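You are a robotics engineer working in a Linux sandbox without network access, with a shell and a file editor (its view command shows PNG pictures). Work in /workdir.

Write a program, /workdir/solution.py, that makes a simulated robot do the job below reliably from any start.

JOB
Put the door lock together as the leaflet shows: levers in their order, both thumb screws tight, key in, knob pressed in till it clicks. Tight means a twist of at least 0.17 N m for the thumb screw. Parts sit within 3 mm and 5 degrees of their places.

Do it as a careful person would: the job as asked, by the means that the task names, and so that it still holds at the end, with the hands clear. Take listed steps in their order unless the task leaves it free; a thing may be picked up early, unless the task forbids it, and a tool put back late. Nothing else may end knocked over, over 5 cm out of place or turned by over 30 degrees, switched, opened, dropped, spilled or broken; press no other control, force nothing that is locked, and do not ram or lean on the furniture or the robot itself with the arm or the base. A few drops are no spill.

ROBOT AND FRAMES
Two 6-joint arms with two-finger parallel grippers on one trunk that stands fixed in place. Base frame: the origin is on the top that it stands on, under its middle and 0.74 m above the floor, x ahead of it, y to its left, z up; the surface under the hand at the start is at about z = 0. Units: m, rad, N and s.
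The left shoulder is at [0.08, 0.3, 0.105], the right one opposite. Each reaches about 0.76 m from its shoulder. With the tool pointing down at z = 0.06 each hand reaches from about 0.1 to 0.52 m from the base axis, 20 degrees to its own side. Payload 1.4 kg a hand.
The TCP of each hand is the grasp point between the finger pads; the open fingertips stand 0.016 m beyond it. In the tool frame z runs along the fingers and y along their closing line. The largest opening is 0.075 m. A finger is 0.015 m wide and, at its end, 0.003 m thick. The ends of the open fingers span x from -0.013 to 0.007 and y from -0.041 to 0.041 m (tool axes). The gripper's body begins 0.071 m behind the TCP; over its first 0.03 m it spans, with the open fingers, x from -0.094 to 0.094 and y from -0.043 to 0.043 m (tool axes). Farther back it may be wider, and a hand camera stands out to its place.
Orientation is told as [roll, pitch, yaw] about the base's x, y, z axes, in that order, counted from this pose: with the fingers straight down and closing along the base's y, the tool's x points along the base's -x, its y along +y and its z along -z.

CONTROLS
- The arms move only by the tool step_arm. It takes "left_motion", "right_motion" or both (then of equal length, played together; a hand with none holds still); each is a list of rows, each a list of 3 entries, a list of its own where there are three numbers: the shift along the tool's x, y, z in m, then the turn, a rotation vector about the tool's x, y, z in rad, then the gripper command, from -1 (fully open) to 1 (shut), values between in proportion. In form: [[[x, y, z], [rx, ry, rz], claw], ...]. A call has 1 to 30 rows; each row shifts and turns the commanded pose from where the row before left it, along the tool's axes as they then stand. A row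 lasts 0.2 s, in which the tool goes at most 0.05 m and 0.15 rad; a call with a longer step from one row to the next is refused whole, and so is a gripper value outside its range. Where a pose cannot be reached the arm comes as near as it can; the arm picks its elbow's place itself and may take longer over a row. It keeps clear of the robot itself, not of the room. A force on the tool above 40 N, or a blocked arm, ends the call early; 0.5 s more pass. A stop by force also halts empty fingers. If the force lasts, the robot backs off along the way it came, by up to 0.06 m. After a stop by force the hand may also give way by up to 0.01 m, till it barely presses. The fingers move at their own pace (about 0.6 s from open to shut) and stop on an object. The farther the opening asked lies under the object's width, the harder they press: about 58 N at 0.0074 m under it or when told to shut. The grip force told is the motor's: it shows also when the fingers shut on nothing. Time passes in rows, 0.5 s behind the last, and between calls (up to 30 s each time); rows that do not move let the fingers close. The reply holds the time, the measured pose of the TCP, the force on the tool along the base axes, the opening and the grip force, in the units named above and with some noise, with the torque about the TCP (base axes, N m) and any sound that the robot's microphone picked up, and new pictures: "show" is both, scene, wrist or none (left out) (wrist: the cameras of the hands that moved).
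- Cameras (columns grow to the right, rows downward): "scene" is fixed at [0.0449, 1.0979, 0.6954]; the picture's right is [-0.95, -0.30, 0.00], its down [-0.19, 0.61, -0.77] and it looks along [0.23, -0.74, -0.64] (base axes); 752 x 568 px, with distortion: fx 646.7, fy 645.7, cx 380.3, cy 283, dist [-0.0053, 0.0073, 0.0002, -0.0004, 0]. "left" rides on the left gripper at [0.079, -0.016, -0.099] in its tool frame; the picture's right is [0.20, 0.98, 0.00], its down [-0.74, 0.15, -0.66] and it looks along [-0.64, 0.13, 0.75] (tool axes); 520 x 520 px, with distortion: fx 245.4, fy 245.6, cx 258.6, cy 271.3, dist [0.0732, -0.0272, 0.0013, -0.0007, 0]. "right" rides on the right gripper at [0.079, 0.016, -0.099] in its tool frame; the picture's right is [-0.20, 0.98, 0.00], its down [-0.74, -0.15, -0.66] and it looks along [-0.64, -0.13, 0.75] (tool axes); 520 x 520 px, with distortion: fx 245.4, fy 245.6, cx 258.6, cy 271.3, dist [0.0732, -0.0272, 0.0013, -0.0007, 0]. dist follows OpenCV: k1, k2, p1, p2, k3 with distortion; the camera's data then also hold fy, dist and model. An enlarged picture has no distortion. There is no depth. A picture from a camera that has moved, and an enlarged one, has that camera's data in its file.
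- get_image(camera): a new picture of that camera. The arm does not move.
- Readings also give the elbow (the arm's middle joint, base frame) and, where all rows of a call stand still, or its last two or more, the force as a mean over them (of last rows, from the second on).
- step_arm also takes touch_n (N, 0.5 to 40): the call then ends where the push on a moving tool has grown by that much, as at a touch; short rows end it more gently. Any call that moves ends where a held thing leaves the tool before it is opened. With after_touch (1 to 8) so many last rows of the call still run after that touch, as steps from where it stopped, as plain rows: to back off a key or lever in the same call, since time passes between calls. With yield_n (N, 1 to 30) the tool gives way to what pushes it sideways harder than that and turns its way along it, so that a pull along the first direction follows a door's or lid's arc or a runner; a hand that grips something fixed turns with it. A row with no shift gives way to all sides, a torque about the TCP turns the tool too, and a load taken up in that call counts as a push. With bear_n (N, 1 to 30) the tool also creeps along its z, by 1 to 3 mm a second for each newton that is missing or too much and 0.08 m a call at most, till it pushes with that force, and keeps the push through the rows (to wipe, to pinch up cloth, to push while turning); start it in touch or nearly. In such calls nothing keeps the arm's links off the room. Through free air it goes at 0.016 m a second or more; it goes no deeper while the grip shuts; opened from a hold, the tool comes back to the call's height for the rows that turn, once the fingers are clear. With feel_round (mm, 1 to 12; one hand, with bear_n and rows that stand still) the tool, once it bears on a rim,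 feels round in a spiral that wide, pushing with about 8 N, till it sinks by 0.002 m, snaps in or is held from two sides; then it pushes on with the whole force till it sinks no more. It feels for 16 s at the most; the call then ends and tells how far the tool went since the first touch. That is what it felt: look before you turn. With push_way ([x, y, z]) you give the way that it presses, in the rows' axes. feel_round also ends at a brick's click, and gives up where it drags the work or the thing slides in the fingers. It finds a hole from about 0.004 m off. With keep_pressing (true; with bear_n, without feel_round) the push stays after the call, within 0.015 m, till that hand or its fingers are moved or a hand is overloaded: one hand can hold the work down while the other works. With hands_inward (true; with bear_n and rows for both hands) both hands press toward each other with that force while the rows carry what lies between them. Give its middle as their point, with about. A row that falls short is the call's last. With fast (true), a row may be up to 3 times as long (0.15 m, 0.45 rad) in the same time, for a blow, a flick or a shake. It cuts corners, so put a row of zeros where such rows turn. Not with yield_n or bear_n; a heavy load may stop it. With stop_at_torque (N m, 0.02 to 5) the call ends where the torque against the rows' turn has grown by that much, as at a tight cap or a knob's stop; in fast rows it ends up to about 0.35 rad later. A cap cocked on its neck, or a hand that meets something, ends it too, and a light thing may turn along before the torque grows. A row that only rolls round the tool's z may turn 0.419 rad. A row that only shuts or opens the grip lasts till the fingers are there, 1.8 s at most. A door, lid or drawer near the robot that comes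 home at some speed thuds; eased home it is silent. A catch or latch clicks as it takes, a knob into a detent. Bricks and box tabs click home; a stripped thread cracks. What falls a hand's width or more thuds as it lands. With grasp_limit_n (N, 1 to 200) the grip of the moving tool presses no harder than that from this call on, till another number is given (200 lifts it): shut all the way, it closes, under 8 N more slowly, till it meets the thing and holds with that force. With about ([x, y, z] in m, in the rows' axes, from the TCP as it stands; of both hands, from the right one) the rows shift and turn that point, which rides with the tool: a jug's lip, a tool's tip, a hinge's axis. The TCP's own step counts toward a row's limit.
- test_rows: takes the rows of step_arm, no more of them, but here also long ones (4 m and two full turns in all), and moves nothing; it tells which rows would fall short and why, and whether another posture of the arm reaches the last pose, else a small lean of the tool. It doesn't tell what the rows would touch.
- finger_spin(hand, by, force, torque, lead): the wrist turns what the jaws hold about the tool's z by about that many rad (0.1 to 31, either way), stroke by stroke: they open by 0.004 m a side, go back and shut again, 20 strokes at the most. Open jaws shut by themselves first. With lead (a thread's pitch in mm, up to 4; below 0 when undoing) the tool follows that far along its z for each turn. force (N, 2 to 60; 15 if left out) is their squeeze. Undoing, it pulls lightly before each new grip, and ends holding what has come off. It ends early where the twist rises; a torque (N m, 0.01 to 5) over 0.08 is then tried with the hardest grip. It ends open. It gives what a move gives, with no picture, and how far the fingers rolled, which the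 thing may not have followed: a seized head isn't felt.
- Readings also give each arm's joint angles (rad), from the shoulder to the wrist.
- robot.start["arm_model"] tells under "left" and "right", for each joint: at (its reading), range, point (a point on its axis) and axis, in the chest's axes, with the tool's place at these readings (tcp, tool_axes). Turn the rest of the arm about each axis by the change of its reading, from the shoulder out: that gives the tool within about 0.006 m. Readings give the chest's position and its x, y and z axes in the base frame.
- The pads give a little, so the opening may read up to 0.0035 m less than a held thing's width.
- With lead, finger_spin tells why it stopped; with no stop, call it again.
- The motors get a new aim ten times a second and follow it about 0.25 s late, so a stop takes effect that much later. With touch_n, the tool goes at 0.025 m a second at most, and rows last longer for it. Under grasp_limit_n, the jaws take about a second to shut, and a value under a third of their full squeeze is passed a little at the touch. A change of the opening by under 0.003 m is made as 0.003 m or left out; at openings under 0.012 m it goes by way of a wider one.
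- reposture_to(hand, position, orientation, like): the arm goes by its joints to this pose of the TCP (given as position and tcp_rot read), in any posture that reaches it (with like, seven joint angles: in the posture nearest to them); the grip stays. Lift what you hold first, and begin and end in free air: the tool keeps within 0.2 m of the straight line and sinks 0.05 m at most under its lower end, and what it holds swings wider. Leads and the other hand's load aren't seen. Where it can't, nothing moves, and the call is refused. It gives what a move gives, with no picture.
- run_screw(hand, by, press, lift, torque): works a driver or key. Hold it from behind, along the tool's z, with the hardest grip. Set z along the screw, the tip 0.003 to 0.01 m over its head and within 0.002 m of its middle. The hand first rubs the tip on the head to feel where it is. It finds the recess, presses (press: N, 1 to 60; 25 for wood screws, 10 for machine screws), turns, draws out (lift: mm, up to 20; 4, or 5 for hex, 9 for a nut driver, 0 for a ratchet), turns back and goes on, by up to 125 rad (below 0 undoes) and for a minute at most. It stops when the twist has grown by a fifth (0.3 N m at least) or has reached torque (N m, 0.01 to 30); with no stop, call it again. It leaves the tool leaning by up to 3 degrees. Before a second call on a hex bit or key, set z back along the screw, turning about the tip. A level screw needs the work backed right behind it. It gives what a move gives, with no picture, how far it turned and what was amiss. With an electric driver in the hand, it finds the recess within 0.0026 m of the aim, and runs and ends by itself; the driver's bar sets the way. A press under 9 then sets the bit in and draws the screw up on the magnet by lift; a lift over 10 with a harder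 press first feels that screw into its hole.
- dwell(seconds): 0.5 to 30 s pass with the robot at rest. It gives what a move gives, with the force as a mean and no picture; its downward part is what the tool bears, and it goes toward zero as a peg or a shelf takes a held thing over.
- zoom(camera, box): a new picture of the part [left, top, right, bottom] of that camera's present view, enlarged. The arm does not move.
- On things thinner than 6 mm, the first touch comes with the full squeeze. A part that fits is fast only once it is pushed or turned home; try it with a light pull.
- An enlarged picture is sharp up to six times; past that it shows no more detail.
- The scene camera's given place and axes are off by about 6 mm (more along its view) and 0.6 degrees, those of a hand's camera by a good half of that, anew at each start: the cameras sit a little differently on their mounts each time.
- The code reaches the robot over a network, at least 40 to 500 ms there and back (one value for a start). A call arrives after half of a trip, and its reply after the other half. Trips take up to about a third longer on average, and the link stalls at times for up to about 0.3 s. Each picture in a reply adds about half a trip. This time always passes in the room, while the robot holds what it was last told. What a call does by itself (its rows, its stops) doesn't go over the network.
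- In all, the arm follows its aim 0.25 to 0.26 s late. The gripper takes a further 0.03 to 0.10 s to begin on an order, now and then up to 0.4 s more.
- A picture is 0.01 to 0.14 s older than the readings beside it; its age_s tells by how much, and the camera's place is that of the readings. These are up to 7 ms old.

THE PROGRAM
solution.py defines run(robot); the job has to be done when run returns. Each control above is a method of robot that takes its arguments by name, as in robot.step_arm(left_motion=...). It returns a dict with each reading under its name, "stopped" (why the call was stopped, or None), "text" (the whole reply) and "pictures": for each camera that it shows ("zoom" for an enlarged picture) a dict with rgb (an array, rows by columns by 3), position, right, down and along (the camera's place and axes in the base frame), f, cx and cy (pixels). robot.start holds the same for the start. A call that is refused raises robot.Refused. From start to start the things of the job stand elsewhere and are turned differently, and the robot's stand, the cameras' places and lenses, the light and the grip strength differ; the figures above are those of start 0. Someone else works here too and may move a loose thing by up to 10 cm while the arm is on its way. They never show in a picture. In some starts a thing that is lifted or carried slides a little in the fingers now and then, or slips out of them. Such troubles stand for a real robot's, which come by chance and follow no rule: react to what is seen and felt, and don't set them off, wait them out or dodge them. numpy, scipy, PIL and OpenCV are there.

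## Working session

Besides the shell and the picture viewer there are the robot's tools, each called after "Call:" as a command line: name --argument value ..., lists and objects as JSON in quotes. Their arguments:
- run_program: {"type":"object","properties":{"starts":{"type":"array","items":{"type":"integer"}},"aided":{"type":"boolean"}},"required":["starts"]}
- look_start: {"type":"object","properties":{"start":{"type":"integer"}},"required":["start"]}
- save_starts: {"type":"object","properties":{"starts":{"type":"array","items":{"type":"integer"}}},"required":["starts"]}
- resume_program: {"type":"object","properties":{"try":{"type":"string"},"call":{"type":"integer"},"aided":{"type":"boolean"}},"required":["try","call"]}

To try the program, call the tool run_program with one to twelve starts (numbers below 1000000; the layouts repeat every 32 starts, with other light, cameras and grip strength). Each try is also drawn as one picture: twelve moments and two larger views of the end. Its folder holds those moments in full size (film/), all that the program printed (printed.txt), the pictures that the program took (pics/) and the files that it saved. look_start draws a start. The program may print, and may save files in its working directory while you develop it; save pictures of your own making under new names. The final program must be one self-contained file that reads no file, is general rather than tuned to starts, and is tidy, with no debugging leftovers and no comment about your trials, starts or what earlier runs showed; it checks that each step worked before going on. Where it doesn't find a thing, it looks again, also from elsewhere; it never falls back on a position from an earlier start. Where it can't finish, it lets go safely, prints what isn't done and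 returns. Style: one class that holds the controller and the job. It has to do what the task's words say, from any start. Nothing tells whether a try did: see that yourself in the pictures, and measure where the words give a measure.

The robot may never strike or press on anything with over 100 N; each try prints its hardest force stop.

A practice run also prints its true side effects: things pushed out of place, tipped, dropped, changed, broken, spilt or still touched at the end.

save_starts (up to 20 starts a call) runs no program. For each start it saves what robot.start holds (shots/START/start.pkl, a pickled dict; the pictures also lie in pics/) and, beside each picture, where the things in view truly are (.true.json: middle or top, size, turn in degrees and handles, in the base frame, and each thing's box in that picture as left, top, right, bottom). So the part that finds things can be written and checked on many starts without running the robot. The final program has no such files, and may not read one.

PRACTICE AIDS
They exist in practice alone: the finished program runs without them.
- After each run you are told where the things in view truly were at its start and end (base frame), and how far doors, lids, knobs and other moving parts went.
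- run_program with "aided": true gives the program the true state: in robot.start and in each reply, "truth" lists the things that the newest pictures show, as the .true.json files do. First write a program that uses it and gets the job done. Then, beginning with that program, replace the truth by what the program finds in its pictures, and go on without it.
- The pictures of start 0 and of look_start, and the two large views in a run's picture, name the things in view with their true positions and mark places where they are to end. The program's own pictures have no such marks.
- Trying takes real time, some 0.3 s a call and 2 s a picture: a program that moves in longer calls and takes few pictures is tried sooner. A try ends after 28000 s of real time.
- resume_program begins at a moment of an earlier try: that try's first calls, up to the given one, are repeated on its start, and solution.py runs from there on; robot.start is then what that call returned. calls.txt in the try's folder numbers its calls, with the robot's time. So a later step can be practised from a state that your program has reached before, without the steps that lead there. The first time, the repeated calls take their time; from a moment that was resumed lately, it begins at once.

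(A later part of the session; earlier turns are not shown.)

```bash
cd /workdir && cat src/p5_see.py
```

```text
    # ------------------------------------------------------------ looking

    def look(self, point, radius):
        """An enlarged picture of the hand camera round a point."""
        seen = carry(inv(self.tool() @ self.lens()), point)
        lens = self.robot.start['pictures']['left']
        size, slope = np.array(lens['rgb'].shape[1::-1]), seen[:2] / max(seen[2], 0.02)
        bend = 1 + min(slope @ slope, 1.5) * lens['dist'][0]
        half = np.clip(lens['f'] * radius / max(seen[2], 0.02), size.min() / 12, size.min() / 2)
        centre = np.clip((lens['cx'], lens['cy']) + lens['f'] * slope * bend, half, size - half)
        box = np.round(np.r_[centre - half, centre + half]).astype(int).tolist()
        view = make_view(self.robot.zoom(camera='left', box=box)['pictures']['zoom'])
        self.q = view.q = self.solve(view.pose @ inv(self.mount), self.q, self.chain, margin=-0.1)[0]
        view.pose = self.tool() @ self.lens()
        return view

    def overlook(self, point):
        """An enlarged picture of the scene camera round a point on the lock, its pose corrected by the lock; or None."""
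        whole, first = make_view(self.robot.start['pictures']['scene']), self.scene is None
        whole.pose = self.stand @ whole.pose if first else self.scene
        half = np.array(whole.rgb.shape[1::-1]) / (8 if first else 12)
        box = np.round(np.tile(project(whole, point)[0], 2) + np.r_[-half, half]).astype(int).tolist()
        view = make_view(self.robot.zoom(camera='scene', box=box)['pictures']['zoom'])
        view.pose, view.tool = whole.pose @ inv(pose_of(self.robot.start['pictures']['scene'])) @ view.pose, self.tool()
        marks = joined(self.fixed + self.lock()[1:] if first else self.lock(), self.case.middle, 0.2)
        fit = self.track(view, marks, np.eye(4), *((12, 2) if first else (1, 0.2)), self.apart_from(view, marks))
        if fit.score < 0.35:
            return None
        self.scene, view.pose = inv(fit.pose) @ whole.pose, inv(fit.pose) @ view.pose
        return self.overlook(point) if first else view

    def hand_in(self, view):
        """The fingers and the gripper's body as things (shape, pose) in a view."""
        tool = view.pose @ inv(self.lens()) if view.tool is None else view.tool
        return [(finger, tool @ pose(side * self.gap / 2 * Y)) for finger, side in zip(self.fingers, (1, -1))] + [(self.body, tool)]

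    def in_the_way(self, view, *skip):
        """What may hide a part in a view. The board and what is flat on it are left out."""
        hand, things = self.hand_in(view), [thing for thing in self.known(*skip) if thing[0].high[2] > 8 * MM or thing[0].core is not None]
        if self.held and self.held.name not in skip:
            things.append((self.held.shape, hand[-1][1] @ self.held.grip))
        return hand + things

    def apart_from(self, view, marks):
        return [thing for thing in self.in_the_way(view) if not any(thing is mark for mark in marks.members)]

    def lock(self):
        """The case and, once it is on, the cover."""
        return self.fixed[:1] + [self.things[name] for name in self.seated if name == 'cover']

    def track(self, view, shape, expected, shift, angle, others):
        """The best fit of a shape near an expected pose, with doubts in mm and degrees."""
        middle, prior = carry(expected, shape.middle), spread(shift, angle)
        ray = unit(middle - view.pose[:3, 3])
        steps = (0, -1, 1, -2, 2)[:1 + 2 * min(int(np.max(angle) * DEG * shape.size / 0.004), 2)]
        depths = (0, -1, 1)[:1 + 2 * (np.max(shift) > 3)]
        guesses = [nudged(expected, np.r_[ray * d * np.max(shift) * MM, ray * a * np.max(angle) * DEG], middle)
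                   for a in steps for d in depths]
        starts = [expected] + [place for _, place in slide(view, shape, guesses, 2.5 * np.max(shift) * MM, others)[:3]]
        fits = [refine(view, shape, place, prior, others, (5, 3, 1.5), expected, 600) for place in starts]
        return refine(view, shape, max(fits, key=lambda fit: fit.score).pose, prior, others, (1.5, 1, 0.7), expected)

    def see_fingers(self):
        """Learn from the open fingers how the camera truly sits on the hand."""
        view = self.look(self.tool()[:3, 3], 0.06)
        view.pose = self.mount
        both = joined([(finger, pose(side * self.gap / 2 * Y)) for finger, side in zip(self.fingers, (1, -1))], 0 * Z, 0.1)
        starts = pose(3 * MM * np.vstack([0 * X, np.eye(3), -np.eye(3)]))
        fit = max((refine(view, both, start, spread(4, 0.3), (), (6, 4, 2, 1, 0.7), np.eye(4)) for start in starts),
                  key=lambda fit: fit.score)
        if fit.score > 0.45:
            doubt = np.linalg.inv(spread(0.4, 0.3))
            shift = np.eye(6)
            shift[:3, 3:] = np.cross(np.eye(3), self.mount[:3, 3]).T
            self.flaws[5] = twist_to(self.mount, inv(fit.pose) @ self.mount, self.mount[:3, 3])
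            self.mount_seen = self.flaws[5].copy(), np.linalg.inv(shift @ doubt @ shift.T)
        return fit.score > 0.45

    def anchor(self, view, shift=2.5, angle=1):
        """Correct the view's pose and the arm's model by the case and the board, where enough of them is in sight."""
        pivot = ground(view, np.array(view.rgb.shape[1::-1]) / 2)
        marks = joined(self.fixed + self.lock()[1:], pivot, 0.2)
        others = self.apart_from(view, marks)
        fit = self.track(view, marks, np.eye(4), shift, angle, others)
        if fit.score < 0.4 or fit.count < 300:
            return False
        fit = refine(view, marks, fit.pose, spread(20, 5), others, (1, 0.7))
        seen = inv(fit.pose) @ view.pose
        rates = self.jacobian(*self.arm(view.q)[1:], pivot)
        doubt = 6 * np.linalg.inv(fit.info) + 0.0008 ** 2 * rates @ rates.T + np.linalg.inv(spread(0.15, 0.04))
        self.sightings.append((view.q, self.way, seen, pivot, np.linalg.inv(np.linalg.cholesky(doubt))))
        self.local = np.eye(4)
        self.calibrate()
        view.pose = self.tool() @ self.lens()
        fit = refine(view, marks, view.pose @ inv(seen), spread(0.7, 0.2), self.apart_from(view, marks), (1, 0.7), np.eye(4))
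        self.local = inv(fit.pose)
        view.pose = self.local @ view.pose
        return True

    def vantages(self, point, reach, slopes, skip=(), aim=(27, 0)):
        """Joint angles, clear of everything, from which the camera sees a point so far up and aside; their slopes."""
        ways = [(h, s, r) for s in slopes for h in range(0, 360, 30 if s else 360) for r in range(0, 360, 30)]
        frames = Rotation.from_euler('ZXZ', np.array(ways) + (0, 180, 0), degrees=True).as_matrix()
        cameras = pose(point - reach * frames[:, :, 2], frames @ turn(-np.array([*aim, 0]) * DEG))
        q, reached = self.solve(cameras @ inv(self.lens()), margin=0.08)
        things = [thing for thing in self.known(*skip) + self.bounds if thing[0].high[2] > 0]
        aside = norm((np.linspace(point, cameras[:, :3, 3], 9)[:5] - carry(self.stand, self.points[0]))[..., :2])
        reached &= aside.min(0) >= np.minimum(0.085, aside[0])  # the shoulder hides nothing
        reached &= [ok and in_sight(point[None] + 8 * MM * Z, eye, things)[0] for ok, eye in zip(reached, cameras[:, :3, 3])]
        reached &= self.elbow_room(q) > 0.025
        if reached.any():
            reached[reached] = self.clearance(q[reached], max(self.gap, self.opening), most=0.02) > 0.015
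        return q[reached], np.array(ways)[reached, 1]

    def view_of(self, point, reach, radius, slope=28, unlike=(), skip=()):
        """Move to where the camera sees a point at about this slope, from another side than before, and look."""
        best = np.inf, None
        for stretch, aim, extra in ((1, (27, 0), 0), (0.8, (27, 0), 0.7), (1.25, (27, 0), 0.7), (1, (20, 28), 1.5), (1, (20, -28), 1.5),
                                    (0.62, (27, 0), 2.5), (1.5, (27, 0), 2.5), (1.3, (15, 30), 2.5), (1.3, (15, -30), 2.5)):
            q, slopes = self.vantages(point, reach * stretch, (0, 15, 28, 40, 52), skip, aim) if best[0] > extra + 1.5 else ((), ())
            if len(q):
                cost = 0.6 * norm((q - self.q) * (1, 1, 1, 1, 1, 0.4)) + ((slopes - slope) / 18) ** 2 + extra
                ways = unit((self.arm(q)[0] @ self.lens())[:, :3, 3] - point)
                for before in unlike:
                    cost += 4 * np.exp(-(norm(ways - unit(before.pose[:3, 3] - point)) / 0.5) ** 2)
                best = min(best, (cost.min(), q[cost.argmin()]), key=lambda each: each[0])
        return self.look(point, radius) if best[1] is not None and self.travel(best[1]) else None

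    # ------------------------------------------------------------ finding the lock and its parts

    def case_in(self, view):
        """The pose of the case in a view, tried from the darkest places on; or None."""
        rows, columns = np.mgrid[40:view.rgb.shape[0]:55, 40:view.rgb.shape[1]:55].reshape(2, -1)
        hand, spots = self.hand_in(view), ground(view, np.c_[columns, rows], 0.015)
        dark = cv2.blur(view.rgb.max(2), (41, 41))[rows, columns] + 255.0 * ~in_sight(spots, view.pose[:3, 3], hand)
        for _ in range(6):
            spot = spots[dark.argmin()]
            dark[norm(spots - spot) < 0.07] += 255
            guesses = lying_about(self.case, [np.eye(3)], 1, spot * (1, 1, 0))[0][::2]
            fits = [refine(view, self.case, place, spread(20, 4), hand, (8, 6, 4, 3, 2, 1), most=800)
                    for _, place in slide(view, self.case, guesses, 0.07, hand, shrink=6, level=True)[:5]]
            fit = max(fits, key=lambda each: each.score)
            if fit.score > 0.47 and fit.share > 0.8 and fit.count > 150:
                return fit.pose
        return None

    def find_lock(self):
        """Find the case, take it for the frame of reference and learn the arm's flaws from several sights of it."""
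        for out, heading, reach in ((0.3, -10, 0.3), (0.3, -10, 0.36), (0.3, -40, 0.3), (0.3, 20, 0.3), (0.4, -10, 0.3), (0.3, 50, 0.3)):
            view = self.view_of(self.points[0] * (1, 1, 0) + out * turn(Z * heading * DEG)[:, 0], reach, 0.2, 0)
            place = view and self.case_in(view)
            if place is not None:
                break
        else:
            raise Stuck('the lock case was not found')
        level = pose(place[:3, 3] * (1, 1, 0), turn(Z * np.arctan2(place[1, 0], place[0, 0])))
        self.stand = inv(level) @ self.stand
        self.fixed = [(shape, np.eye(4)) for shape in [self.case] + board_shapes()]
        self.foot = self.stand @ pose(self.points[0] * (1, 1, 0))
        self.bounds = [(block(-42, 42, -42, 42, 0, 140), self.foot), (block(-38, 38, -102, 102, 0, 22), self.foot),
                       (block(-490, 55, -10, 200, -5, 300), LEAFLET)]  # the shoulder, its plate and wherever the leaflet may stand
        fingers, view.pose = self.see_fingers(), inv(place) @ view.pose
        self.anchor(view)
        for reach, slopes in ((0.25, (0, 20)), (0.38, (50,)), (0.36, (35, 50)), (0.25, (20, 35)), (0.42, (50,)), (0.3, (20, 35, 50))):
            q = self.vantages(self.case.middle, reach, slopes)[0]
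            if len(q):
                apart = [norm((q - before) * (2, 1, 1, 1, 1, 0.5)) for before in [self.q] + [each[0] for each in self.sightings]]
                self.travel(q[np.min(apart, 0).argmax()])
                fingers = fingers or self.see_fingers()
                self.anchor(self.look(self.case.middle, 0.13), 8, 2.5)
        if len(self.sightings) < 3:
            raise Stuck('the lock case could not be seen well')

    def leaflet_in(self, view):
        """The pose of the leaflet's corner in a view, or None. Of like fits the outermost counts, not a printed line."""
        sheet, others = block(-420, 0, 0, 0.3, 0, 297), self.hand_in(view) + self.fixed
        starts = [slide(view, sheet, [pose(x * X) @ LEAFLET], 0.012, others, level=True)[0][1] for x in np.arange(-0.06, 0.06, 0.012)]
        fits = [refine(view, sheet, start, spread((9, 9, 0.5), (1, 0.3, 1.5)), others) for start in starts]
        return max((fit.pose for fit in fits if fit.score > max(0.62, 0.85 * max(each.score for each in fits)) and fit.info[0, 0] > 4e6),
                   key=lambda place: place[0, 3], default=None)

    def find_leaflet(self):
        """Narrow down the room that is left to the leaflet."""
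        views = []
        for _ in range(3):
            view = self.view_of(LEAFLET[:3, 3] * (1, 1, 0) - 0.03 * Y, 0.32, 0.2, 10, views)
            if view:
                views.append(view)
                self.anchor(view, 4, 1)
                place = self.leaflet_in(view)
                if place is not None:
                    self.bounds[-1] = block(-440, 10, -5, 200, -5, 300), place
                    return

    def remainder(self, view, *skip):
        """A view with all blanked out that the hand and the known things account for."""
        eye, size = view.pose[:3, 3], view.rgb.shape[:2]
        scale = px_per_mm(view, ground(view, np.array(size[::-1]) / 2))
        grid = ground(view, np.mgrid[1:size[0]:4, 1:size[1]:4][::-1].reshape(2, -1).T, 0.002)
        solid = [thing for thing in self.in_the_way(view, *skip) if not any(thing is mark for mark in self.fixed)]
        free = in_sight(grid, eye, solid + self.bounds) & (unit(eye - grid)[:, 2] > 0.4) & (norm(grid - self.foot[:3, 3]) < REACH)
        free &= (np.abs(carry(inv(self.stand), grid)[:, :2] - FIELD.mean(0)) < np.ptp(FIELD, axis=0) / 2).all(1)
        mask = cv2.resize(free.reshape(len(range(1, size[0], 4)), -1).astype(np.uint8), size[::-1])
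        edges = outline(joined(self.fixed, 0 * Z, 1), np.eye(4), eye, solid)[0]
        return altered(blanked(view, cv2.erode(mask, disc(3 * scale + 5)), edges, 1.6 * scale + 2), scale=scale)

    @staticmethod
    def cluster_at(view, spot):
        """The points of the cluster of sharp edges at a spot in a remainder, or None. Mere lines do not count."""
        strong, blobs = sharp(view), []
        labels = ndimage.label(cv2.dilate(strong, disc(7 * view.scale)))[0] * strong
        for label in np.flatnonzero(np.bincount(labels.ravel())[1:] > 50 * view.scale) + 1:
            tensors = view.tensor[labels == label]
            xx, xy, yy = (tensors / (tensors[:, :1] + tensors[:, 2:])).mean(0)
            points = ground(view, np.argwhere(labels == label)[:, ::-1], spot[2])
            if np.hypot(xx - yy, 2 * xy) < 0.9 and norm(points - spot).min() < 0.035:
                blobs.append(points[norm(points - spot) < 0.16])
        return min(blobs, key=lambda points: (norm(points - spot).min() + 0.012) / len(points) ** 0.5, default=None)

    def judge(self, view, name, place, prior, widths):
        """Fit a part to a view (widths in mm); its merit tells how well the edges of both account for each other."""
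        shape = self.parts[name].shape
        scale = px_per_mm(view, carry(place, shape.middle))
        fit = refine(view, shape, place, prior, view.others, np.maximum(scale * np.array(widths), 0.7))
        fit.merit = fit.bulk = 0.0
        if fit.count and len(view.sharp):
            near = cKDTree(project(view, carry(fit.pose, shape.skin[::1 + len(shape.skin) // 400]))[0]).query(view.sharp)[0] < 7 * scale
            met = cKDTree(project(view, fit.points)[0]).query(view.sharp)[0] < scale + 2
            shown = min(fit.share, fit.count * 0.8 * MM / shape.size)
            fit.merit, fit.bulk = fit.score * (shown * (met & near).sum() / (near.sum() + 3)) ** 0.5, met.sum() / scale
        return fit

    def triangulate(self, views, name, place):
        """Fit a part to each of some views in turn, each fit being what the next one expects."""
        part, fits = self.parts[name], []
        prior, shape = spread((8, 8, 5), 9, part.sway), part.shape
        for view, widths in zip([*views, views[0]], [(2.5, 1.3, 0.6)] + [(3, 1.6, 0.8, 0.4, 0.25)] * (len(views) - 1) + [(1.3, 0.6, 0.25)]):
            fits.append(self.judge(view, name, place, prior, widths))
            place, prior = fits[-1].pose, loosened(fits[-1].info, spread(0.7, 0.3, part.sway))
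        top = carry(place, 0.8 * shape.high * Z)
        at_home = any(norm(top - carry(home, 0.8 * shape.high * Z)) < 0.008 for home in part.homes)
        if at_home:  # its rest holds its foot, and hides much of it
            foot = part.homes[0][:3, 3]
            place = pose(foot, turn(np.cross(place[:3, 2], unit(top - foot))) @ place[:3, :3])
        room = self.room(carry(place, shape.skin) + 3 * MM * Z, self.missing() + [name])
        afloat, sunk, merits = max(room.min() - 5.5 * MM, 0), np.mean(room <= 0), np.array([fit.merit for fit in fits[1:]])
        merit = (merits.mean() + merits.min()) / 2 * np.exp(-afloat / 0.012) * (1 - sunk) * (1 + 0.35 * at_home)
        hues = [hue_at(view, shape, place, view.others) for view in views] if part.hue and merit > 0.2 else []
        merit *= max((0.7 + 0.3 * np.exp(-((hue - part.hue) / 14) ** 2) for hue in hues if hue is not None), default=1)
        return NS(name=name, pose=place, merit=merit, worth=merit * sum(fit.bulk for fit in fits[1:]) ** 0.2, fits=fits[1:])

    def identify(self, views, spot):
        """Fits of the loose parts to what some views show round a spot, the best first."""
        screws = sorted((name for name in self.parts if 'screw' in name), key=lambda name: self.merits.get(name, 0))
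        names = [name for name in self.parts if self.merits.get(name, 0) < 1 and name != screws[1]]
        plain, found = [self.remainder(view, *self.missing()) for view in views], []
        shown = {name: [coiled(view, spot) for view in plain] if name == 'spring' else plain for name in names}
        for view in {id(view): view for each in shown.values() for view in each}.values():
            view.others, view.sharp = self.in_the_way(view, *self.missing()), np.argwhere(sharp(view))[::5, ::-1]
        for k, view in enumerate(plain):
            points = self.cluster_at(view, spot)
            if points is None:
                continue
            middle, span = (points.min(0) + points.max(0)) / 2, norm(np.ptp(points, axis=0))
            spots = [np.r_[middle[:2], level] for level in self.levels(middle)]
            for name in names:
                part, turns = self.parts[name], shown[name][k:] + shown[name][:k]
                many = 10 if part.shape.size < 0.05 and name != 'spring' else 2
                reach, shrink = min(abs(span - 0.9 * part.shape.size) / 2 + 0.014, 0.07), int(np.clip(2.6 * view.scale, 3, 8))
                starts = [place for at in spots if span > 0.4 * part.shape.size for guesses in lying_about(part.shape, part.rests, part.fold, at)
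                          for _, place in slide(turns[0], part.shape, guesses, reach, turns[0].others, shrink, level=True)[:many]]
                starts += [home for home in part.homes if norm(home[:2, 3] - spot[:2]) < 0.07]
                prior = spread((10, 10, 4), 9, part.sway)
                found += [(self.judge(turns[0], name, start, prior, (3.5, 2, 1, 0.5)), name, turns) for start in starts]
        found.sort(key=lambda each: -each[0].merit * each[0].bulk ** 0.2)
        fits = sorted((self.triangulate(turns, name, fit.pose) for fit, name, turns in found[:14]), key=lambda fit: -fit.worth)
        return self.polish(fits, shown) if fits else fits

    def polish(self, fits, shown):
        """Try the best fits turned about and jostled, as long as they leave room for doubt."""
        for trial, about in enumerate([2 * Z, Z, -Z, 2 * X, 2 * Y] + [0 * Z] * 24):
            if not 0.08 < fits[0].merit < 0.5 + 0.1 * (trial < 11):
                break
            best = fits[min(trial % 3 // 2 * (trial > 4), len(fits) - 1)]
            part, turns = self.parts[best.name], shown[best.name][::(-1) ** trial]
            jolts = self.chance.normal(size=(6, 6)) * np.minimum((0, 0, 0.004, 0.2, 0.2, 0.003 / part.shape.size), part.sway)
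            place = nudged(best.pose, np.r_[0 * Z, best.pose[:3, :3] @ about * np.pi / 2], carry(best.pose, part.shape.middle))
            guesses = nudged(place, jolts * (not about.any()), carry(place, part.shape.middle))
            start = slide(turns[0], part.shape, guesses, 0.01, turns[0].others, 4, level=True)[0][1]
            fits = sorted(fits + [self.triangulate(turns, best.name, start)], key=lambda fit: -fit.worth)
        return fits

    def levels(self, spot):
        """The heights of the surfaces round a spot."""
        heights, around = np.arange(46, -13, -1) * MM, spot * (1, 1, 0) + 0.008 * np.array([X, Y, -X, -Y])
        tops = heights[(self.room(around[:, None] + np.outer(heights - MM / 2, Z), self.missing()) <= 0).argmax(1)]
        return np.unique(np.r_[tops, min(tops.min(), 0)])

    def busy_spots(self, views):
        """Points on the table, and how densely edges of more than one direction that nothing accounts for lie round each."""
        spots = carry(self.stand, np.mgrid[FIELD[0, 0]:FIELD[1, 0]:0.005, FIELD[0, 1]:FIELD[1, 1]:0.005, 0.02:0.021].reshape(3, -1).T)
        total, count = np.zeros(len(spots)), 0.5
        for view in views:
            rest, pixels = self.remainder(view), project(view, spots)[0]
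            edges = rest.tensor * (sharp(rest) / (rest.tensor[..., 0] + rest.tensor[..., 2] + 1))[..., None].astype(np.float32)
            xx, xy, yy = cv2.GaussianBlur(edges, (0, 0), 9 * rest.scale).transpose(2, 0, 1) * rest.scale
            seen = in_picture(rest, pixels)
            x, y = np.round(pixels[seen]).astype(int).T
            total[seen] += (xx + yy - np.hypot(xx - yy, 2 * xy))[y, x]
            count = count + seen
        return spots, total / count

    def missing(self):
        """The parts whose place is not surely known."""
        return [name for name, part in self.parts.items() if self.merits.get(name, 0) < part.sure]

    def examine(self, spot):
        """Look at a spot from two sides and note the parts that lie there."""
        views, radius = [], 0.125
        for _ in range(2):
            view = self.view_of(spot, 0.24, 0.15, unlike=views)
            if view is None:
                continue
            self.anchor(view)
            if not views:
                points = self.cluster_at(self.remainder(view, *self.missing()), spot)
                if points is None:
                    continue
                spot, radius = (points.min(0) + points.max(0)) / 2, np.clip(norm(np.ptp(points, axis=0)) / 2 + 0.035, 0.06, 0.125)
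            views.append(self.look(spot, radius))
        while views and self.missing():
            fits = self.identify(views, spot)
            if not fits or not self.believe(fits[0]):
                return
            if distance(self.parts[fits[0].name].shape, carry(inv(fits[0].pose), spot[None]), 0.02)[0] < 0.02:
                return

    def believe(self, fit):
        """Note a fit if it is better than what is known of that part and of that place. Tells whether it was."""
        part = self.parts[fit.name]
        middle = carry(fit.pose, part.shape.middle)
        rivals = [name for name, (shape, place) in self.things.items() if name == fit.name or norm(carry(place, shape.middle) - middle) < 0.008]
        if fit.merit <= max([part.clear] + [self.merits[name] for name in rivals]):
            return False
        for name in rivals:
            self.forget(name)
        self.note(fit.name, fit.pose, fit.merit)
        return True

    def search(self, centres, tries):
        """Look down on these places, then closely at the busiest spots, till no part is missing or so many were in vain."""
        views = []
        for centre in centres:
            view = self.view_of(np.array([*centre[:2], 0]), 0.32, 0.2, 0)
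            if view:
                self.anchor(view, 4, 1)
                views.append(view)
        spots, heat = self.busy_spots(views)
        for home in [home for name in self.missing() for home in self.parts[name].homes[:1]]:
            heat[norm((spots - home[:3, 3])[:, :2]).argmin()] += 0.15
        while self.missing() and tries and heat.max() > 0.01:
            spot, before = spots[heat.argmax()], dict(self.merits)
            self.examine(spot)
            tries -= self.merits == before
            heat[norm(spots - spot) < 0.03] = 0
            for shape, place in (self.things[name] for name in self.merits if self.merits[name] != before.get(name)):
                heat *= distance(shape, carry(inv(place), spots), 0.04) ** 3 / 0.04 ** 3
        return not self.missing()

    def find_parts(self, near=None):
        """Find the parts that are missing: near a place if one is given, then all over the table."""
        around = [] if near is None else [near + 0.1 * turn(Z * a * DEG)[:, 0] for a in (45, 135, 225, 315)]
        if not (around and (self.search([near], 2) or self.search(around, 4))):
            for xs, ys in (((0.22, 0.01, -0.2, -0.41), (-0.14, 0.1)), ((-0.45, -0.3, -0.1, 0.12, 0.3), (0.2, -0.02, -0.2))):
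                self.search([(x, y) for i, x in enumerate(xs) for y in ys[::(-1) ** i]], 9)
                if len(self.things) == len(self.parts):
                    break
        self.merits, self.floor = {name: max(merit, self.parts[name].sure) for name, merit in self.merits.items()}, TABLE

    def note(self, name, place, merit=1.0):
        self.things[name], self.merits[name] = (self.parts[name].shape, place), merit

    def forget(self, name):
        self.things.pop(name, None)
        self.merits.pop(name, None)
```

```bash
cd /workdir && cat src/p1_shapes.py src/p3_vision.py
```

```text
# ---------------------------------------------------------------- shapes, drawn in mm

def rect(x0, x1, y0, y1):
    return [(x0, y0), (x1, y0), (x1, y1), (x0, y1)]


def prism(ring, z0, z1, cut=False, top=None):
    """An upright solid over a ring of corners; `top` is the ring at z1 if it tapers."""
    low, high = np.c_[ring, np.full(len(ring), z0)], np.c_[ring if top is None else top, np.full(len(ring), z1)]
    return NS(kind='prism', low=low * 1.0, high=high * 1.0, cut=cut, hull=np.vstack([low, high]))


def lathe(profile, at=(0, 0), cut=False):
    """An upright round solid from its (radius, height) profile, listed from the bottom up."""
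    profile = np.array(profile, float)
    hull = [(at[0] + s * r, at[1] + s * r, z) for r, z in profile for s in (-1, 1)]
    return NS(kind='lathe', profile=profile, at=np.array([*at, 0.0]), cut=cut, hull=np.array(hull))


def wire(line, radius):
    """A round wire along closely spaced points."""
    return NS(kind='wire', line=line, radius=radius, cut=False, hull=np.vstack([line - radius, line + radius]))


def post(x, y, a, b, z0, z1, z2, chamfer):
    body, tip = (rect(x - a + c, x + a - c, y - b + c, y + b - c) for c in (0, chamfer))
    return [prism(body, z0, z1), prism(body, z1, z2, top=tip)]


def within(solid, p):
    if solid.kind == 'wire':
        return cKDTree(solid.line).query(p, distance_upper_bound=solid.radius)[0] < solid.radius
    if solid.kind == 'lathe':
        r, z = solid.profile.T
        return norm((p - solid.at)[:, :2]) < np.interp(p[:, 2], z + 1e-6 * np.arange(len(z)), r, left=-1, right=-1)
    x, y, z = p.T
    t = (z - solid.low[0, 2]) / (solid.high[0, 2] - solid.low[0, 2])
    corners = [low[:2, None] + t * (high - low)[:2, None] for low, high in zip(solid.low, solid.high)]
    odd = np.zeros(len(p), bool)
    for (ax, ay), (bx, by) in zip(corners, corners[1:] + corners[:1]):
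        odd ^= ((ay > y) != (by > y)) & (((x - ax) * (by - ay) - (y - ay) * (bx - ax)) * (by - ay) < 0)
    return odd & (t > 0) & (t < 1)


def filled(solids, points):
    out = np.zeros(len(points), bool)
    for solid in solids:
        near = np.flatnonzero(((points > solid.hull.min(0)) & (points < solid.hull.max(0))).all(1))
        out[near[within(solid, points[near])]] = not solid.cut
    return out


def along(a, b, pitch):
    n = max(1, round(norm(b - a) / pitch))
    return a + np.outer((np.arange(n) + 0.5) / n, b - a)


def solid_edges(solid, pitch):
    """Samples of a solid's edges (point, direction) and of its round sides (centre, axis, radius, slope)."""
    edges, sides = [], []
    if solid.kind == 'prism':
        ways = unit(np.roll(solid.low, -1, 0) - solid.low)
        sharp = np.sum(ways * np.roll(ways, 1, 0), 1) < 0.8
        lines = [pair for ring in (solid.low, solid.high) for pair in zip(ring, np.roll(ring, -1, 0))]
        for a, b in lines + list(zip(solid.low[sharp], solid.high[sharp])):
            edges += [(*p, *unit(b - a)) for p in along(a, b, pitch)]
    elif solid.kind == 'lathe':
        line = np.vstack([(0, solid.profile[0, 1]), solid.profile, (0, solid.profile[-1, 1])])
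        ways = unit(np.diff(line, axis=0))
        for (r, z), before, after in zip(solid.profile, ways, ways[1:]):
            if before @ after < 0.8:
                for a in np.linspace(0, 2 * np.pi, max(12, int(2 * np.pi * r / pitch)), endpoint=False):
                    edges.append((*solid.at + (r * np.cos(a), r * np.sin(a), z), -np.sin(a), np.cos(a), 0))
        for a, b, way in zip(solid.profile, solid.profile[1:], ways[1:]):
            if way[1] > 0.1 and not solid.cut:
                sides += [(*solid.at + z * Z, *Z, r, -way[0] / way[1]) for r, z in along(a, b, pitch)]
    else:
        every = max(1, round(pitch / norm(solid.line[1] - solid.line[0])))
        sides = [(*p, *way, solid.radius, 0) for p, way in zip(solid.line, unit(np.gradient(solid.line, axis=0)))][::every]
    return np.reshape(edges, (-1, 6)), np.reshape(sides, (-1, 8))


def build(solids, pitch=1.2, cell=0.5):
    """A shape (m): its edges and round sides for finding it, its filling and skin for sight and clearance."""
    edges, sides = (np.vstack(each) for each in zip(*(solid_edges(s, pitch) for s in solids)))
    across = unit(np.cross(edges[:, 3:], (0.37, 0.53, 0.76)))
    angles = np.linspace(0, 2 * np.pi, 24, endpoint=False)[:, None, None]
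    ring = np.cos(angles) * across + np.sin(angles) * np.cross(edges[:, 3:], across)
    share = filled(solids, (edges[:, :3] + 0.2 * ring).reshape(-1, 3)).reshape(24, -1).sum(0)
    edges = edges[(share > 1) & (share < 23) & (np.abs(share - 12) > 1)]
    hull = np.vstack([s.hull for s in solids if not s.cut])
    low, high = hull.min(0), hull.max(0)
    shape = NS(edge=edges[:, :3] * MM, way=edges[:, 3:], centre=sides[:, :3] * MM, axis=sides[:, 3:6],
               radius=sides[:, 6] * MM, slope=sides[:, 7], low=low * MM, high=high * MM, cell=cell * MM,
               middle=(low + high) / 2 * MM, size=norm(high - low) * MM, core=None, members=())
    if cell:
        corner = low - 1.13 * cell
        grid = np.zeros(np.ceil((high - corner) / cell + 1).astype(int), bool)
        for solid in solids:
            first, last = (np.clip((v - corner) / cell, 0, np.array(grid.shape) - 1).astype(int)
                           for v in (solid.hull.min(0), solid.hull.max(0)))
            for k in range(first[2], last[2] + 1):
                cells = np.mgrid[first[0]:last[0] + 1, first[1]:last[1] + 1, k:k + 1].reshape(3, -1).T
                grid[tuple(cells[within(solid, corner + (cells + 0.5) * cell)].T)] = not solid.cut
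        shape.corner, shape.core = corner * MM, ndimage.binary_erosion(grid)
        skin = (corner + (np.argwhere(grid & ~shape.core) + 0.5) * cell) * MM
        shape.tree, shape.skin = cKDTree(thinned(skin, MM)), thinned(skin, 3 * MM)
    return shape


def thinned(points, spacing):
    cells = np.floor((points - points.min(0)) / spacing).astype(np.int64)
    return points[np.unique(cells @ (1, 1 << 20, 1 << 40), return_index=True)[1]]


def block(x0, x1, y0, y1, z0, z1):
    return build([prism(rect(x0, x1, y0, y1), z0, z1)], pitch=3, cell=0)


def joined(members, middle, size):
    """One shape out of several (shape, pose), for finding them together."""
    return NS(members=members, middle=middle, size=size)


def in_core(shape, cells):
    return shape.core.ravel()[np.ravel_multi_index(cells.astype(np.int32).T, shape.core.shape, mode='clip')]


def distance(shape, points, most):
    """How far the points lie from the shape, up to a limit."""
    out = norm(np.maximum(np.maximum(shape.low - points, points - shape.high), 0))
    near = out < most
    if shape.core is not None and near.any():
        outside = ~in_core(shape, (points[near] - shape.corner) / shape.cell)
        out[near] = np.minimum(shape.tree.query(points[near], distance_upper_bound=most)[0] - shape.cell / 2, most) * outside
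    return np.minimum(out, most)


def hidden(shape, points, eye):
    """Which points the shape hides from the eye (all in the shape's frame)."""
    rays = unit(eye - points) + 1e-12
    a, b = (shape.low - points) / rays, (shape.high - points) / rays
    enter, leave = np.maximum(np.minimum(a, b).max(1), 0.5 * MM), np.minimum(np.maximum(a, b).min(1), norm(eye - points))
    if shape.core is None:
        return leave > enter + MM
    out, live = np.zeros(len(points), bool), np.flatnonzero(leave > enter)
    start = ((points + rays * np.minimum(enter, 1)[:, None] - shape.corner) / shape.cell).astype(np.float32)
    rays, left, steps = rays.astype(np.float32), (leave - enter) / shape.cell, np.arange(0, 36, 1.5, dtype=np.float32)
    while len(live):
        out[live] = in_core(shape, start[live, None] + rays[live, None] * steps[:, None]).any(0)
        steps = steps + 36
        live = live[~out[live] & (left[live] > steps[0])]
    return out


def in_sight(points, eye, things):
    """Which points none of the things (shape, pose) hides."""
    out = np.ones(len(points), bool)
    if len(points):
        way = unit(points.mean(0) - eye)
        cone = np.arccos(np.clip(unit(points - eye) @ way, -1, 1).min())
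    for shape, place in things:
        middle = carry(place, shape.middle) - eye
        if out.any() and np.arccos(min(unit(middle) @ way, 1)) < cone + 2 * np.arctan(shape.size / 2 / norm(middle)):
            out[out] = ~hidden(shape, carry(inv(place), points[out]), carry(inv(place), eye))
    return out


def outline(shape, place, eye, others=(), most=None):
    """The shape's edge points that the eye sees, with the normals of their planes of sight, in the outer frame."""
    if shape.members:
        each = [(member, place @ where) for member, where in shape.members]
        found = [outline(*it, eye, [*others, *each[:i], *each[i + 1:]], most) for i, it in enumerate(each)]
        return tuple(np.vstack(v) for v in zip(*found))
    e = carry(inv(place), eye)
    every = 1 + (len(shape.edge) + 2 * len(shape.radius)) // most if most else 1
    points = shape.edge[::every]
    normals = np.cross(unit(points - e), shape.way[::every])
    keep = norm(normals) > 0.25
    points, normals = points[keep], unit(normals[keep])
    if len(shape.radius):
        centre, axis, radius, slope = (v[::every] for v in (shape.centre, shape.axis, shape.radius, shape.slope))
        height = np.sum((e - centre) * axis, 1)
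        out = e - centre - height[:, None] * axis
        cos = ((radius - slope * height) / np.maximum(norm(out), 1e-9))[:, None]
        keep = np.abs(cos[:, 0]) < 0.97
        aside = np.sqrt(1 - np.minimum(cos ** 2, 1)) * np.cross(axis, unit(out))
        for side in (cos * unit(out) + aside, cos * unit(out) - aside):
            points = np.vstack([points, (centre + radius[:, None] * side)[keep]])
            normals = np.vstack([normals, unit(side + slope[:, None] * axis)[keep]])
    keep = ~hidden(shape, points, e)
    points, normals = carry(place, points[keep]), normals[keep] @ place[:3, :3].T
    keep = in_sight(points, eye, others)
    return points[keep], normals[keep]


# ---------------------------------------------------------------- pictures

def pose_of(picture):
    return pose(picture['position'], squared_up(np.c_[picture['right'], picture['down'], picture['along']]))


def make_view(picture):
    """A picture without distortion, its camera's pose and the strength and direction of its edges."""
    rgb, f, centre = picture['rgb'], picture['f'], np.array([picture['cx'], picture['cy']])
    if 'dist' in picture:
        lens, plain = (np.array([[f, 0, centre[0]], [0, fy, centre[1]], [0, 0, 1]]) for fy in (picture['fy'], f))
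        rgb = cv2.undistort(rgb, lens, np.array(picture['dist'], float), None, plain)
    tensor = edge_tensor(rgb)
    noise = max(float(np.sqrt(np.median(tensor[..., 0] + tensor[..., 2]))), 0.002)
    return NS(rgb=rgb, f=f, centre=centre, pose=pose_of(picture), tool=None, tensor=tensor / noise ** 2, noise=noise, blur=1.2,
              mask=np.pad(np.ones(np.array(rgb.shape[:2]) - 6, np.uint8), 3), maps={})


def edge_tensor(rgb):
    level = cv2.GaussianBlur(rgb.astype(np.float32), (0, 0), 0.7)
    local = cv2.GaussianBlur(level, (0, 0), 4) + 40
    gx, gy = (cv2.Scharr(level, -1, *d, scale=1 / 32) / local for d in ((1, 0), (0, 1)))
    return np.dstack([(gx * gx).mean(2), (gx * gy).mean(2), (gy * gy).mean(2)])


def altered(view, **changes):
    return NS(**{**vars(view), 'maps': {}, **changes})


def blanked(view, mask, points, radius):
    """A view that shows only what a mask leaves, and nothing within so many pixels of some points."""
    mask = mask & view.mask
    for x, y in project(view, points)[0].clip(-99, 9999):
        cv2.circle(mask, (int(x), int(y)), int(radius), 0, -1)
    return altered(view, mask=mask, tensor=view.tensor * mask[..., None])


def px_per_mm(view, point):
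    return view.f * MM / max(project(view, point)[1], 0.05)


def disc(width):
    return cv2.getStructuringElement(cv2.MORPH_ELLIPSE, (int(width) | 1,) * 2)


def sharp(view):
    """Which pixels lie on a sharp edge."""
    return (view.tensor[..., 0] + view.tensor[..., 2] > max(0.03 / view.noise, 4.5) ** 2).astype(np.uint8)


def coiled(view, point):
    """A view that shows only the patches full of fine edges, as a coil spring makes them."""
    scale, size = px_per_mm(view, point), np.sqrt(view.tensor[..., 0] + view.tensor[..., 2])
    size = cv2.morphologyEx(cv2.morphologyEx(size, cv2.MORPH_CLOSE, disc(2.6 * scale)), cv2.MORPH_OPEN, disc(5 * scale))
    patches = size > np.maximum(0.35 * cv2.dilate(size, disc(6 * scale)), max(0.04 / view.noise, 6))
    shown = cv2.GaussianBlur(100 + 100 * patches.astype(np.float32), (0, 0), 0.6 * scale)
    return altered(view, tensor=edge_tensor(np.dstack([shown] * 3)) / 0.003 ** 2, noise=0.003, blur=max(0.35 * scale, 1.2))


def project(view, points):
    p = carry(inv(view.pose), points)
    return view.centre + view.f * p[..., :2] / np.maximum(p[..., 2:], 1e-3), p[..., 2]


def sight(view, pixels):
    """The directions in which the camera sees these pixels."""
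    p = (np.asarray(pixels, float) - view.centre) / view.f
    return unit(np.concatenate([p, np.ones_like(p[..., :1])], -1) @ view.pose[:3, :3].T)


def ground(view, pixels, height=0.0):
    """Where the rays through these pixels meet a level."""
    rays, eye = sight(view, pixels), view.pose[:3, 3]
    return eye + rays * (height - eye[2]) / np.minimum(rays[..., 2:], -0.1)


def in_picture(view, pixels):
    x, y = np.clip(np.round(pixels), 0, np.array(view.mask.shape[::-1]) - 1).astype(int).T
    return view.mask[y, x] > 0


def edge_strength(tensor, nx, ny):
    """How surely an edge with this normal lies here, from 0 to 1, and its plain contrast."""
    across = tensor[..., 0] * nx * nx + 2 * tensor[..., 1] * nx * ny + tensor[..., 2] * ny * ny
    clear = np.sqrt(np.maximum(across - 3 * (tensor[..., 0] + tensor[..., 2] - across) - 4, 0))
    return clear / (clear + 4), np.sqrt(np.maximum(across, 0))


def edge_peaks(view, points, normals, reach):
    """For each model point, the picture's edges along its normal: px per m there, their offsets (px) and weights."""
    pixels, depth = project(view, points)
    flat = normals @ view.pose[:3, :2]
    gain, flat, steps = view.f / depth / norm(flat), unit(flat), np.arange(-reach, reach + 1.0)
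    at = (pixels[:, None] + steps[:, None] * flat[:, None]).astype(np.float32)
    sure, size = edge_strength(cv2.remap(view.tensor, at, None, cv2.INTER_LINEAR), flat[:, :1], flat[:, 1:])
    a, b, c = size[:, :-2], size[:, 1:-1], size[:, 2:]
    peak = (b >= a) & (b > c)
    return gain, steps[1:-1] + np.where(peak, 0.5 * (a - c) / np.minimum(a - 2 * b + c, -1e-9), 0), sure[:, 1:-1] * peak


def refine(view, shape, place, prior, others=(), widths=(4, 2, 1, 0.7), expected=None, most=None):
    """Fit a shape's pose to the view's edges. `prior` is the information matrix of the expected pose."""
    expected = place if expected is None else expected
    pivot = carry(expected, shape.middle)
    for width in widths:
        points, normals = outline(shape, place, view.pose[:3, 3], others, most)
        keep = in_picture(view, project(view, points)[0])
        if keep.sum() < 12:
            return NS(pose=place, score=0.0, count=0, share=0.0, info=prior, points=points)
        points, normals = points[keep], normals[keep]
        gain, offsets, weights = edge_peaks(view, points, normals, int(3 * width) + 4)
        rows = np.c_[normals, np.cross(points - pivot, normals)] * gain[:, None]
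        step, pull = np.zeros(6), twist_to(place, expected, pivot)
        for _ in range(8):
            miss = offsets - (rows @ step)[:, None]
            like = weights * np.exp(-0.5 * (miss / width) ** 2)
            trust = like / (like.sum(1, keepdims=True) + 0.15) / (2 * width) ** 2
            info = (rows.T * trust.sum(1)) @ rows + prior
            step += np.linalg.solve(info, rows.T @ (trust * miss).sum(1) + prior @ (pull - step))
        place = nudged(place, step, pivot)
    score = (weights * np.exp(-0.5 * (miss / view.blur) ** 2)).max(1)
    return NS(pose=place, score=float(score.mean()), count=len(score), share=keep.mean(), info=info, points=points)


def edge_maps(view, shrink):
    """Blurred maps of the edges in each of 12 directions, at a coarser scale."""
    if shrink not in view.maps:
        maps = []
        for a in np.arange(12, dtype=np.float32) * np.float32(np.pi / 12):
            sure = edge_strength(view.tensor, np.cos(a), np.sin(a))[0]
            sure = cv2.dilate(cv2.blur(sure, (3, 3)), np.ones((shrink | 1,) * 2))[::shrink, ::shrink]
            maps.append(cv2.GaussianBlur(sure, (0, 0), 0.7))
        view.maps[shrink] = np.array(maps) - 0.5 * np.mean(maps, 0)
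    return view.maps[shrink]


def slide(view, shape, places, reach, others=(), shrink=3, level=False):
    """Shift each pose across the picture (or along the table) to where its edges fit; gives (score, pose), best first."""
    eye, out = view.pose[:3, 3], []
    r = int(np.ceil(reach * view.f / max(project(view, carry(places[0], shape.middle))[1], 0.05) / shrink))
    padded = np.pad(edge_maps(view, shrink), ((0, 0), (2 * r, 2 * r), (2 * r, 2 * r)))
    windows = np.lib.stride_tricks.sliding_window_view(padded, (2 * r + 1, 2 * r + 1), (1, 2))
    for place in places:
        points, normals = outline(shape, place, eye, others, 500)
        cells = np.round(project(view, points)[0] / shrink).astype(int) + r
        keep = ((cells >= 0) & (cells < windows.shape[2:0:-1])).all(1)
        flat = normals[keep] @ view.pose[:3, :2]
        bins = np.round(np.arctan2(flat[:, 1], flat[:, 0]) / np.pi * 12).astype(int) % 12
        total = windows[bins, cells[keep, 1], cells[keep, 0]].sum(0) / (len(points) + 10)
        middle = carry(place, shape.middle)
        best = np.array(np.unravel_index(total.argmax(), total.shape)[::-1])
        pixel = project(view, middle)[0] + (best - r) * shrink
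        if level:
            moved = pose(ground(view, pixel, middle[2]) - middle) @ place
        else:
            moved = nudged(place, np.r_[0, 0, 0, np.cross(unit(middle - eye), sight(view, pixel))], eye)
        out.append((float(total.max()), moved))
    return sorted(out, key=lambda each: -each[0])


def hue_at(view, shape, place, others):
    """The hue (degrees) of a shape's visible skin, or None where glare or greyness hides it."""
    points = carry(place, shape.skin)
    pixels = project(view, points[in_sight(points, view.pose[:3, 3], [(shape, place), *others])])[0]
    x, y = np.round(pixels[in_picture(view, pixels)]).astype(int).T
    colours = view.rgb[y, x]
    plain = (colours.max(1) < 248) & (np.ptp(colours, axis=1) > 0.2 * colours.max(1) + 5)
    if plain.sum() < max(10, 0.2 * len(plain)):
        return None
    return 2.0 * np.median(cv2.cvtColor(colours[None, plain], cv2.COLOR_RGB2HSV)[0, :, 0])


def lying_about(shape, rests, fold, spot):
    """Poses in which a shape may lie on a spot."""
    out = []
    for rest in rests:
        points = shape.skin @ rest.T
        place = pose(spot - np.r_[(rest @ shape.middle)[:2], points[:, 2].min()], rest)
        span = 2 * np.pi / (fold if abs(rest[2, 2]) > 0.99 else 1)
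        count = max(1, int(np.ceil(span * max(norm(np.ptp(points, axis=0)[:2]), 0.045) / 0.011)))
        out.append(nudged(place, np.outer(np.arange(count) * span / count, np.eye(6)[5]), spot))
    return out
```

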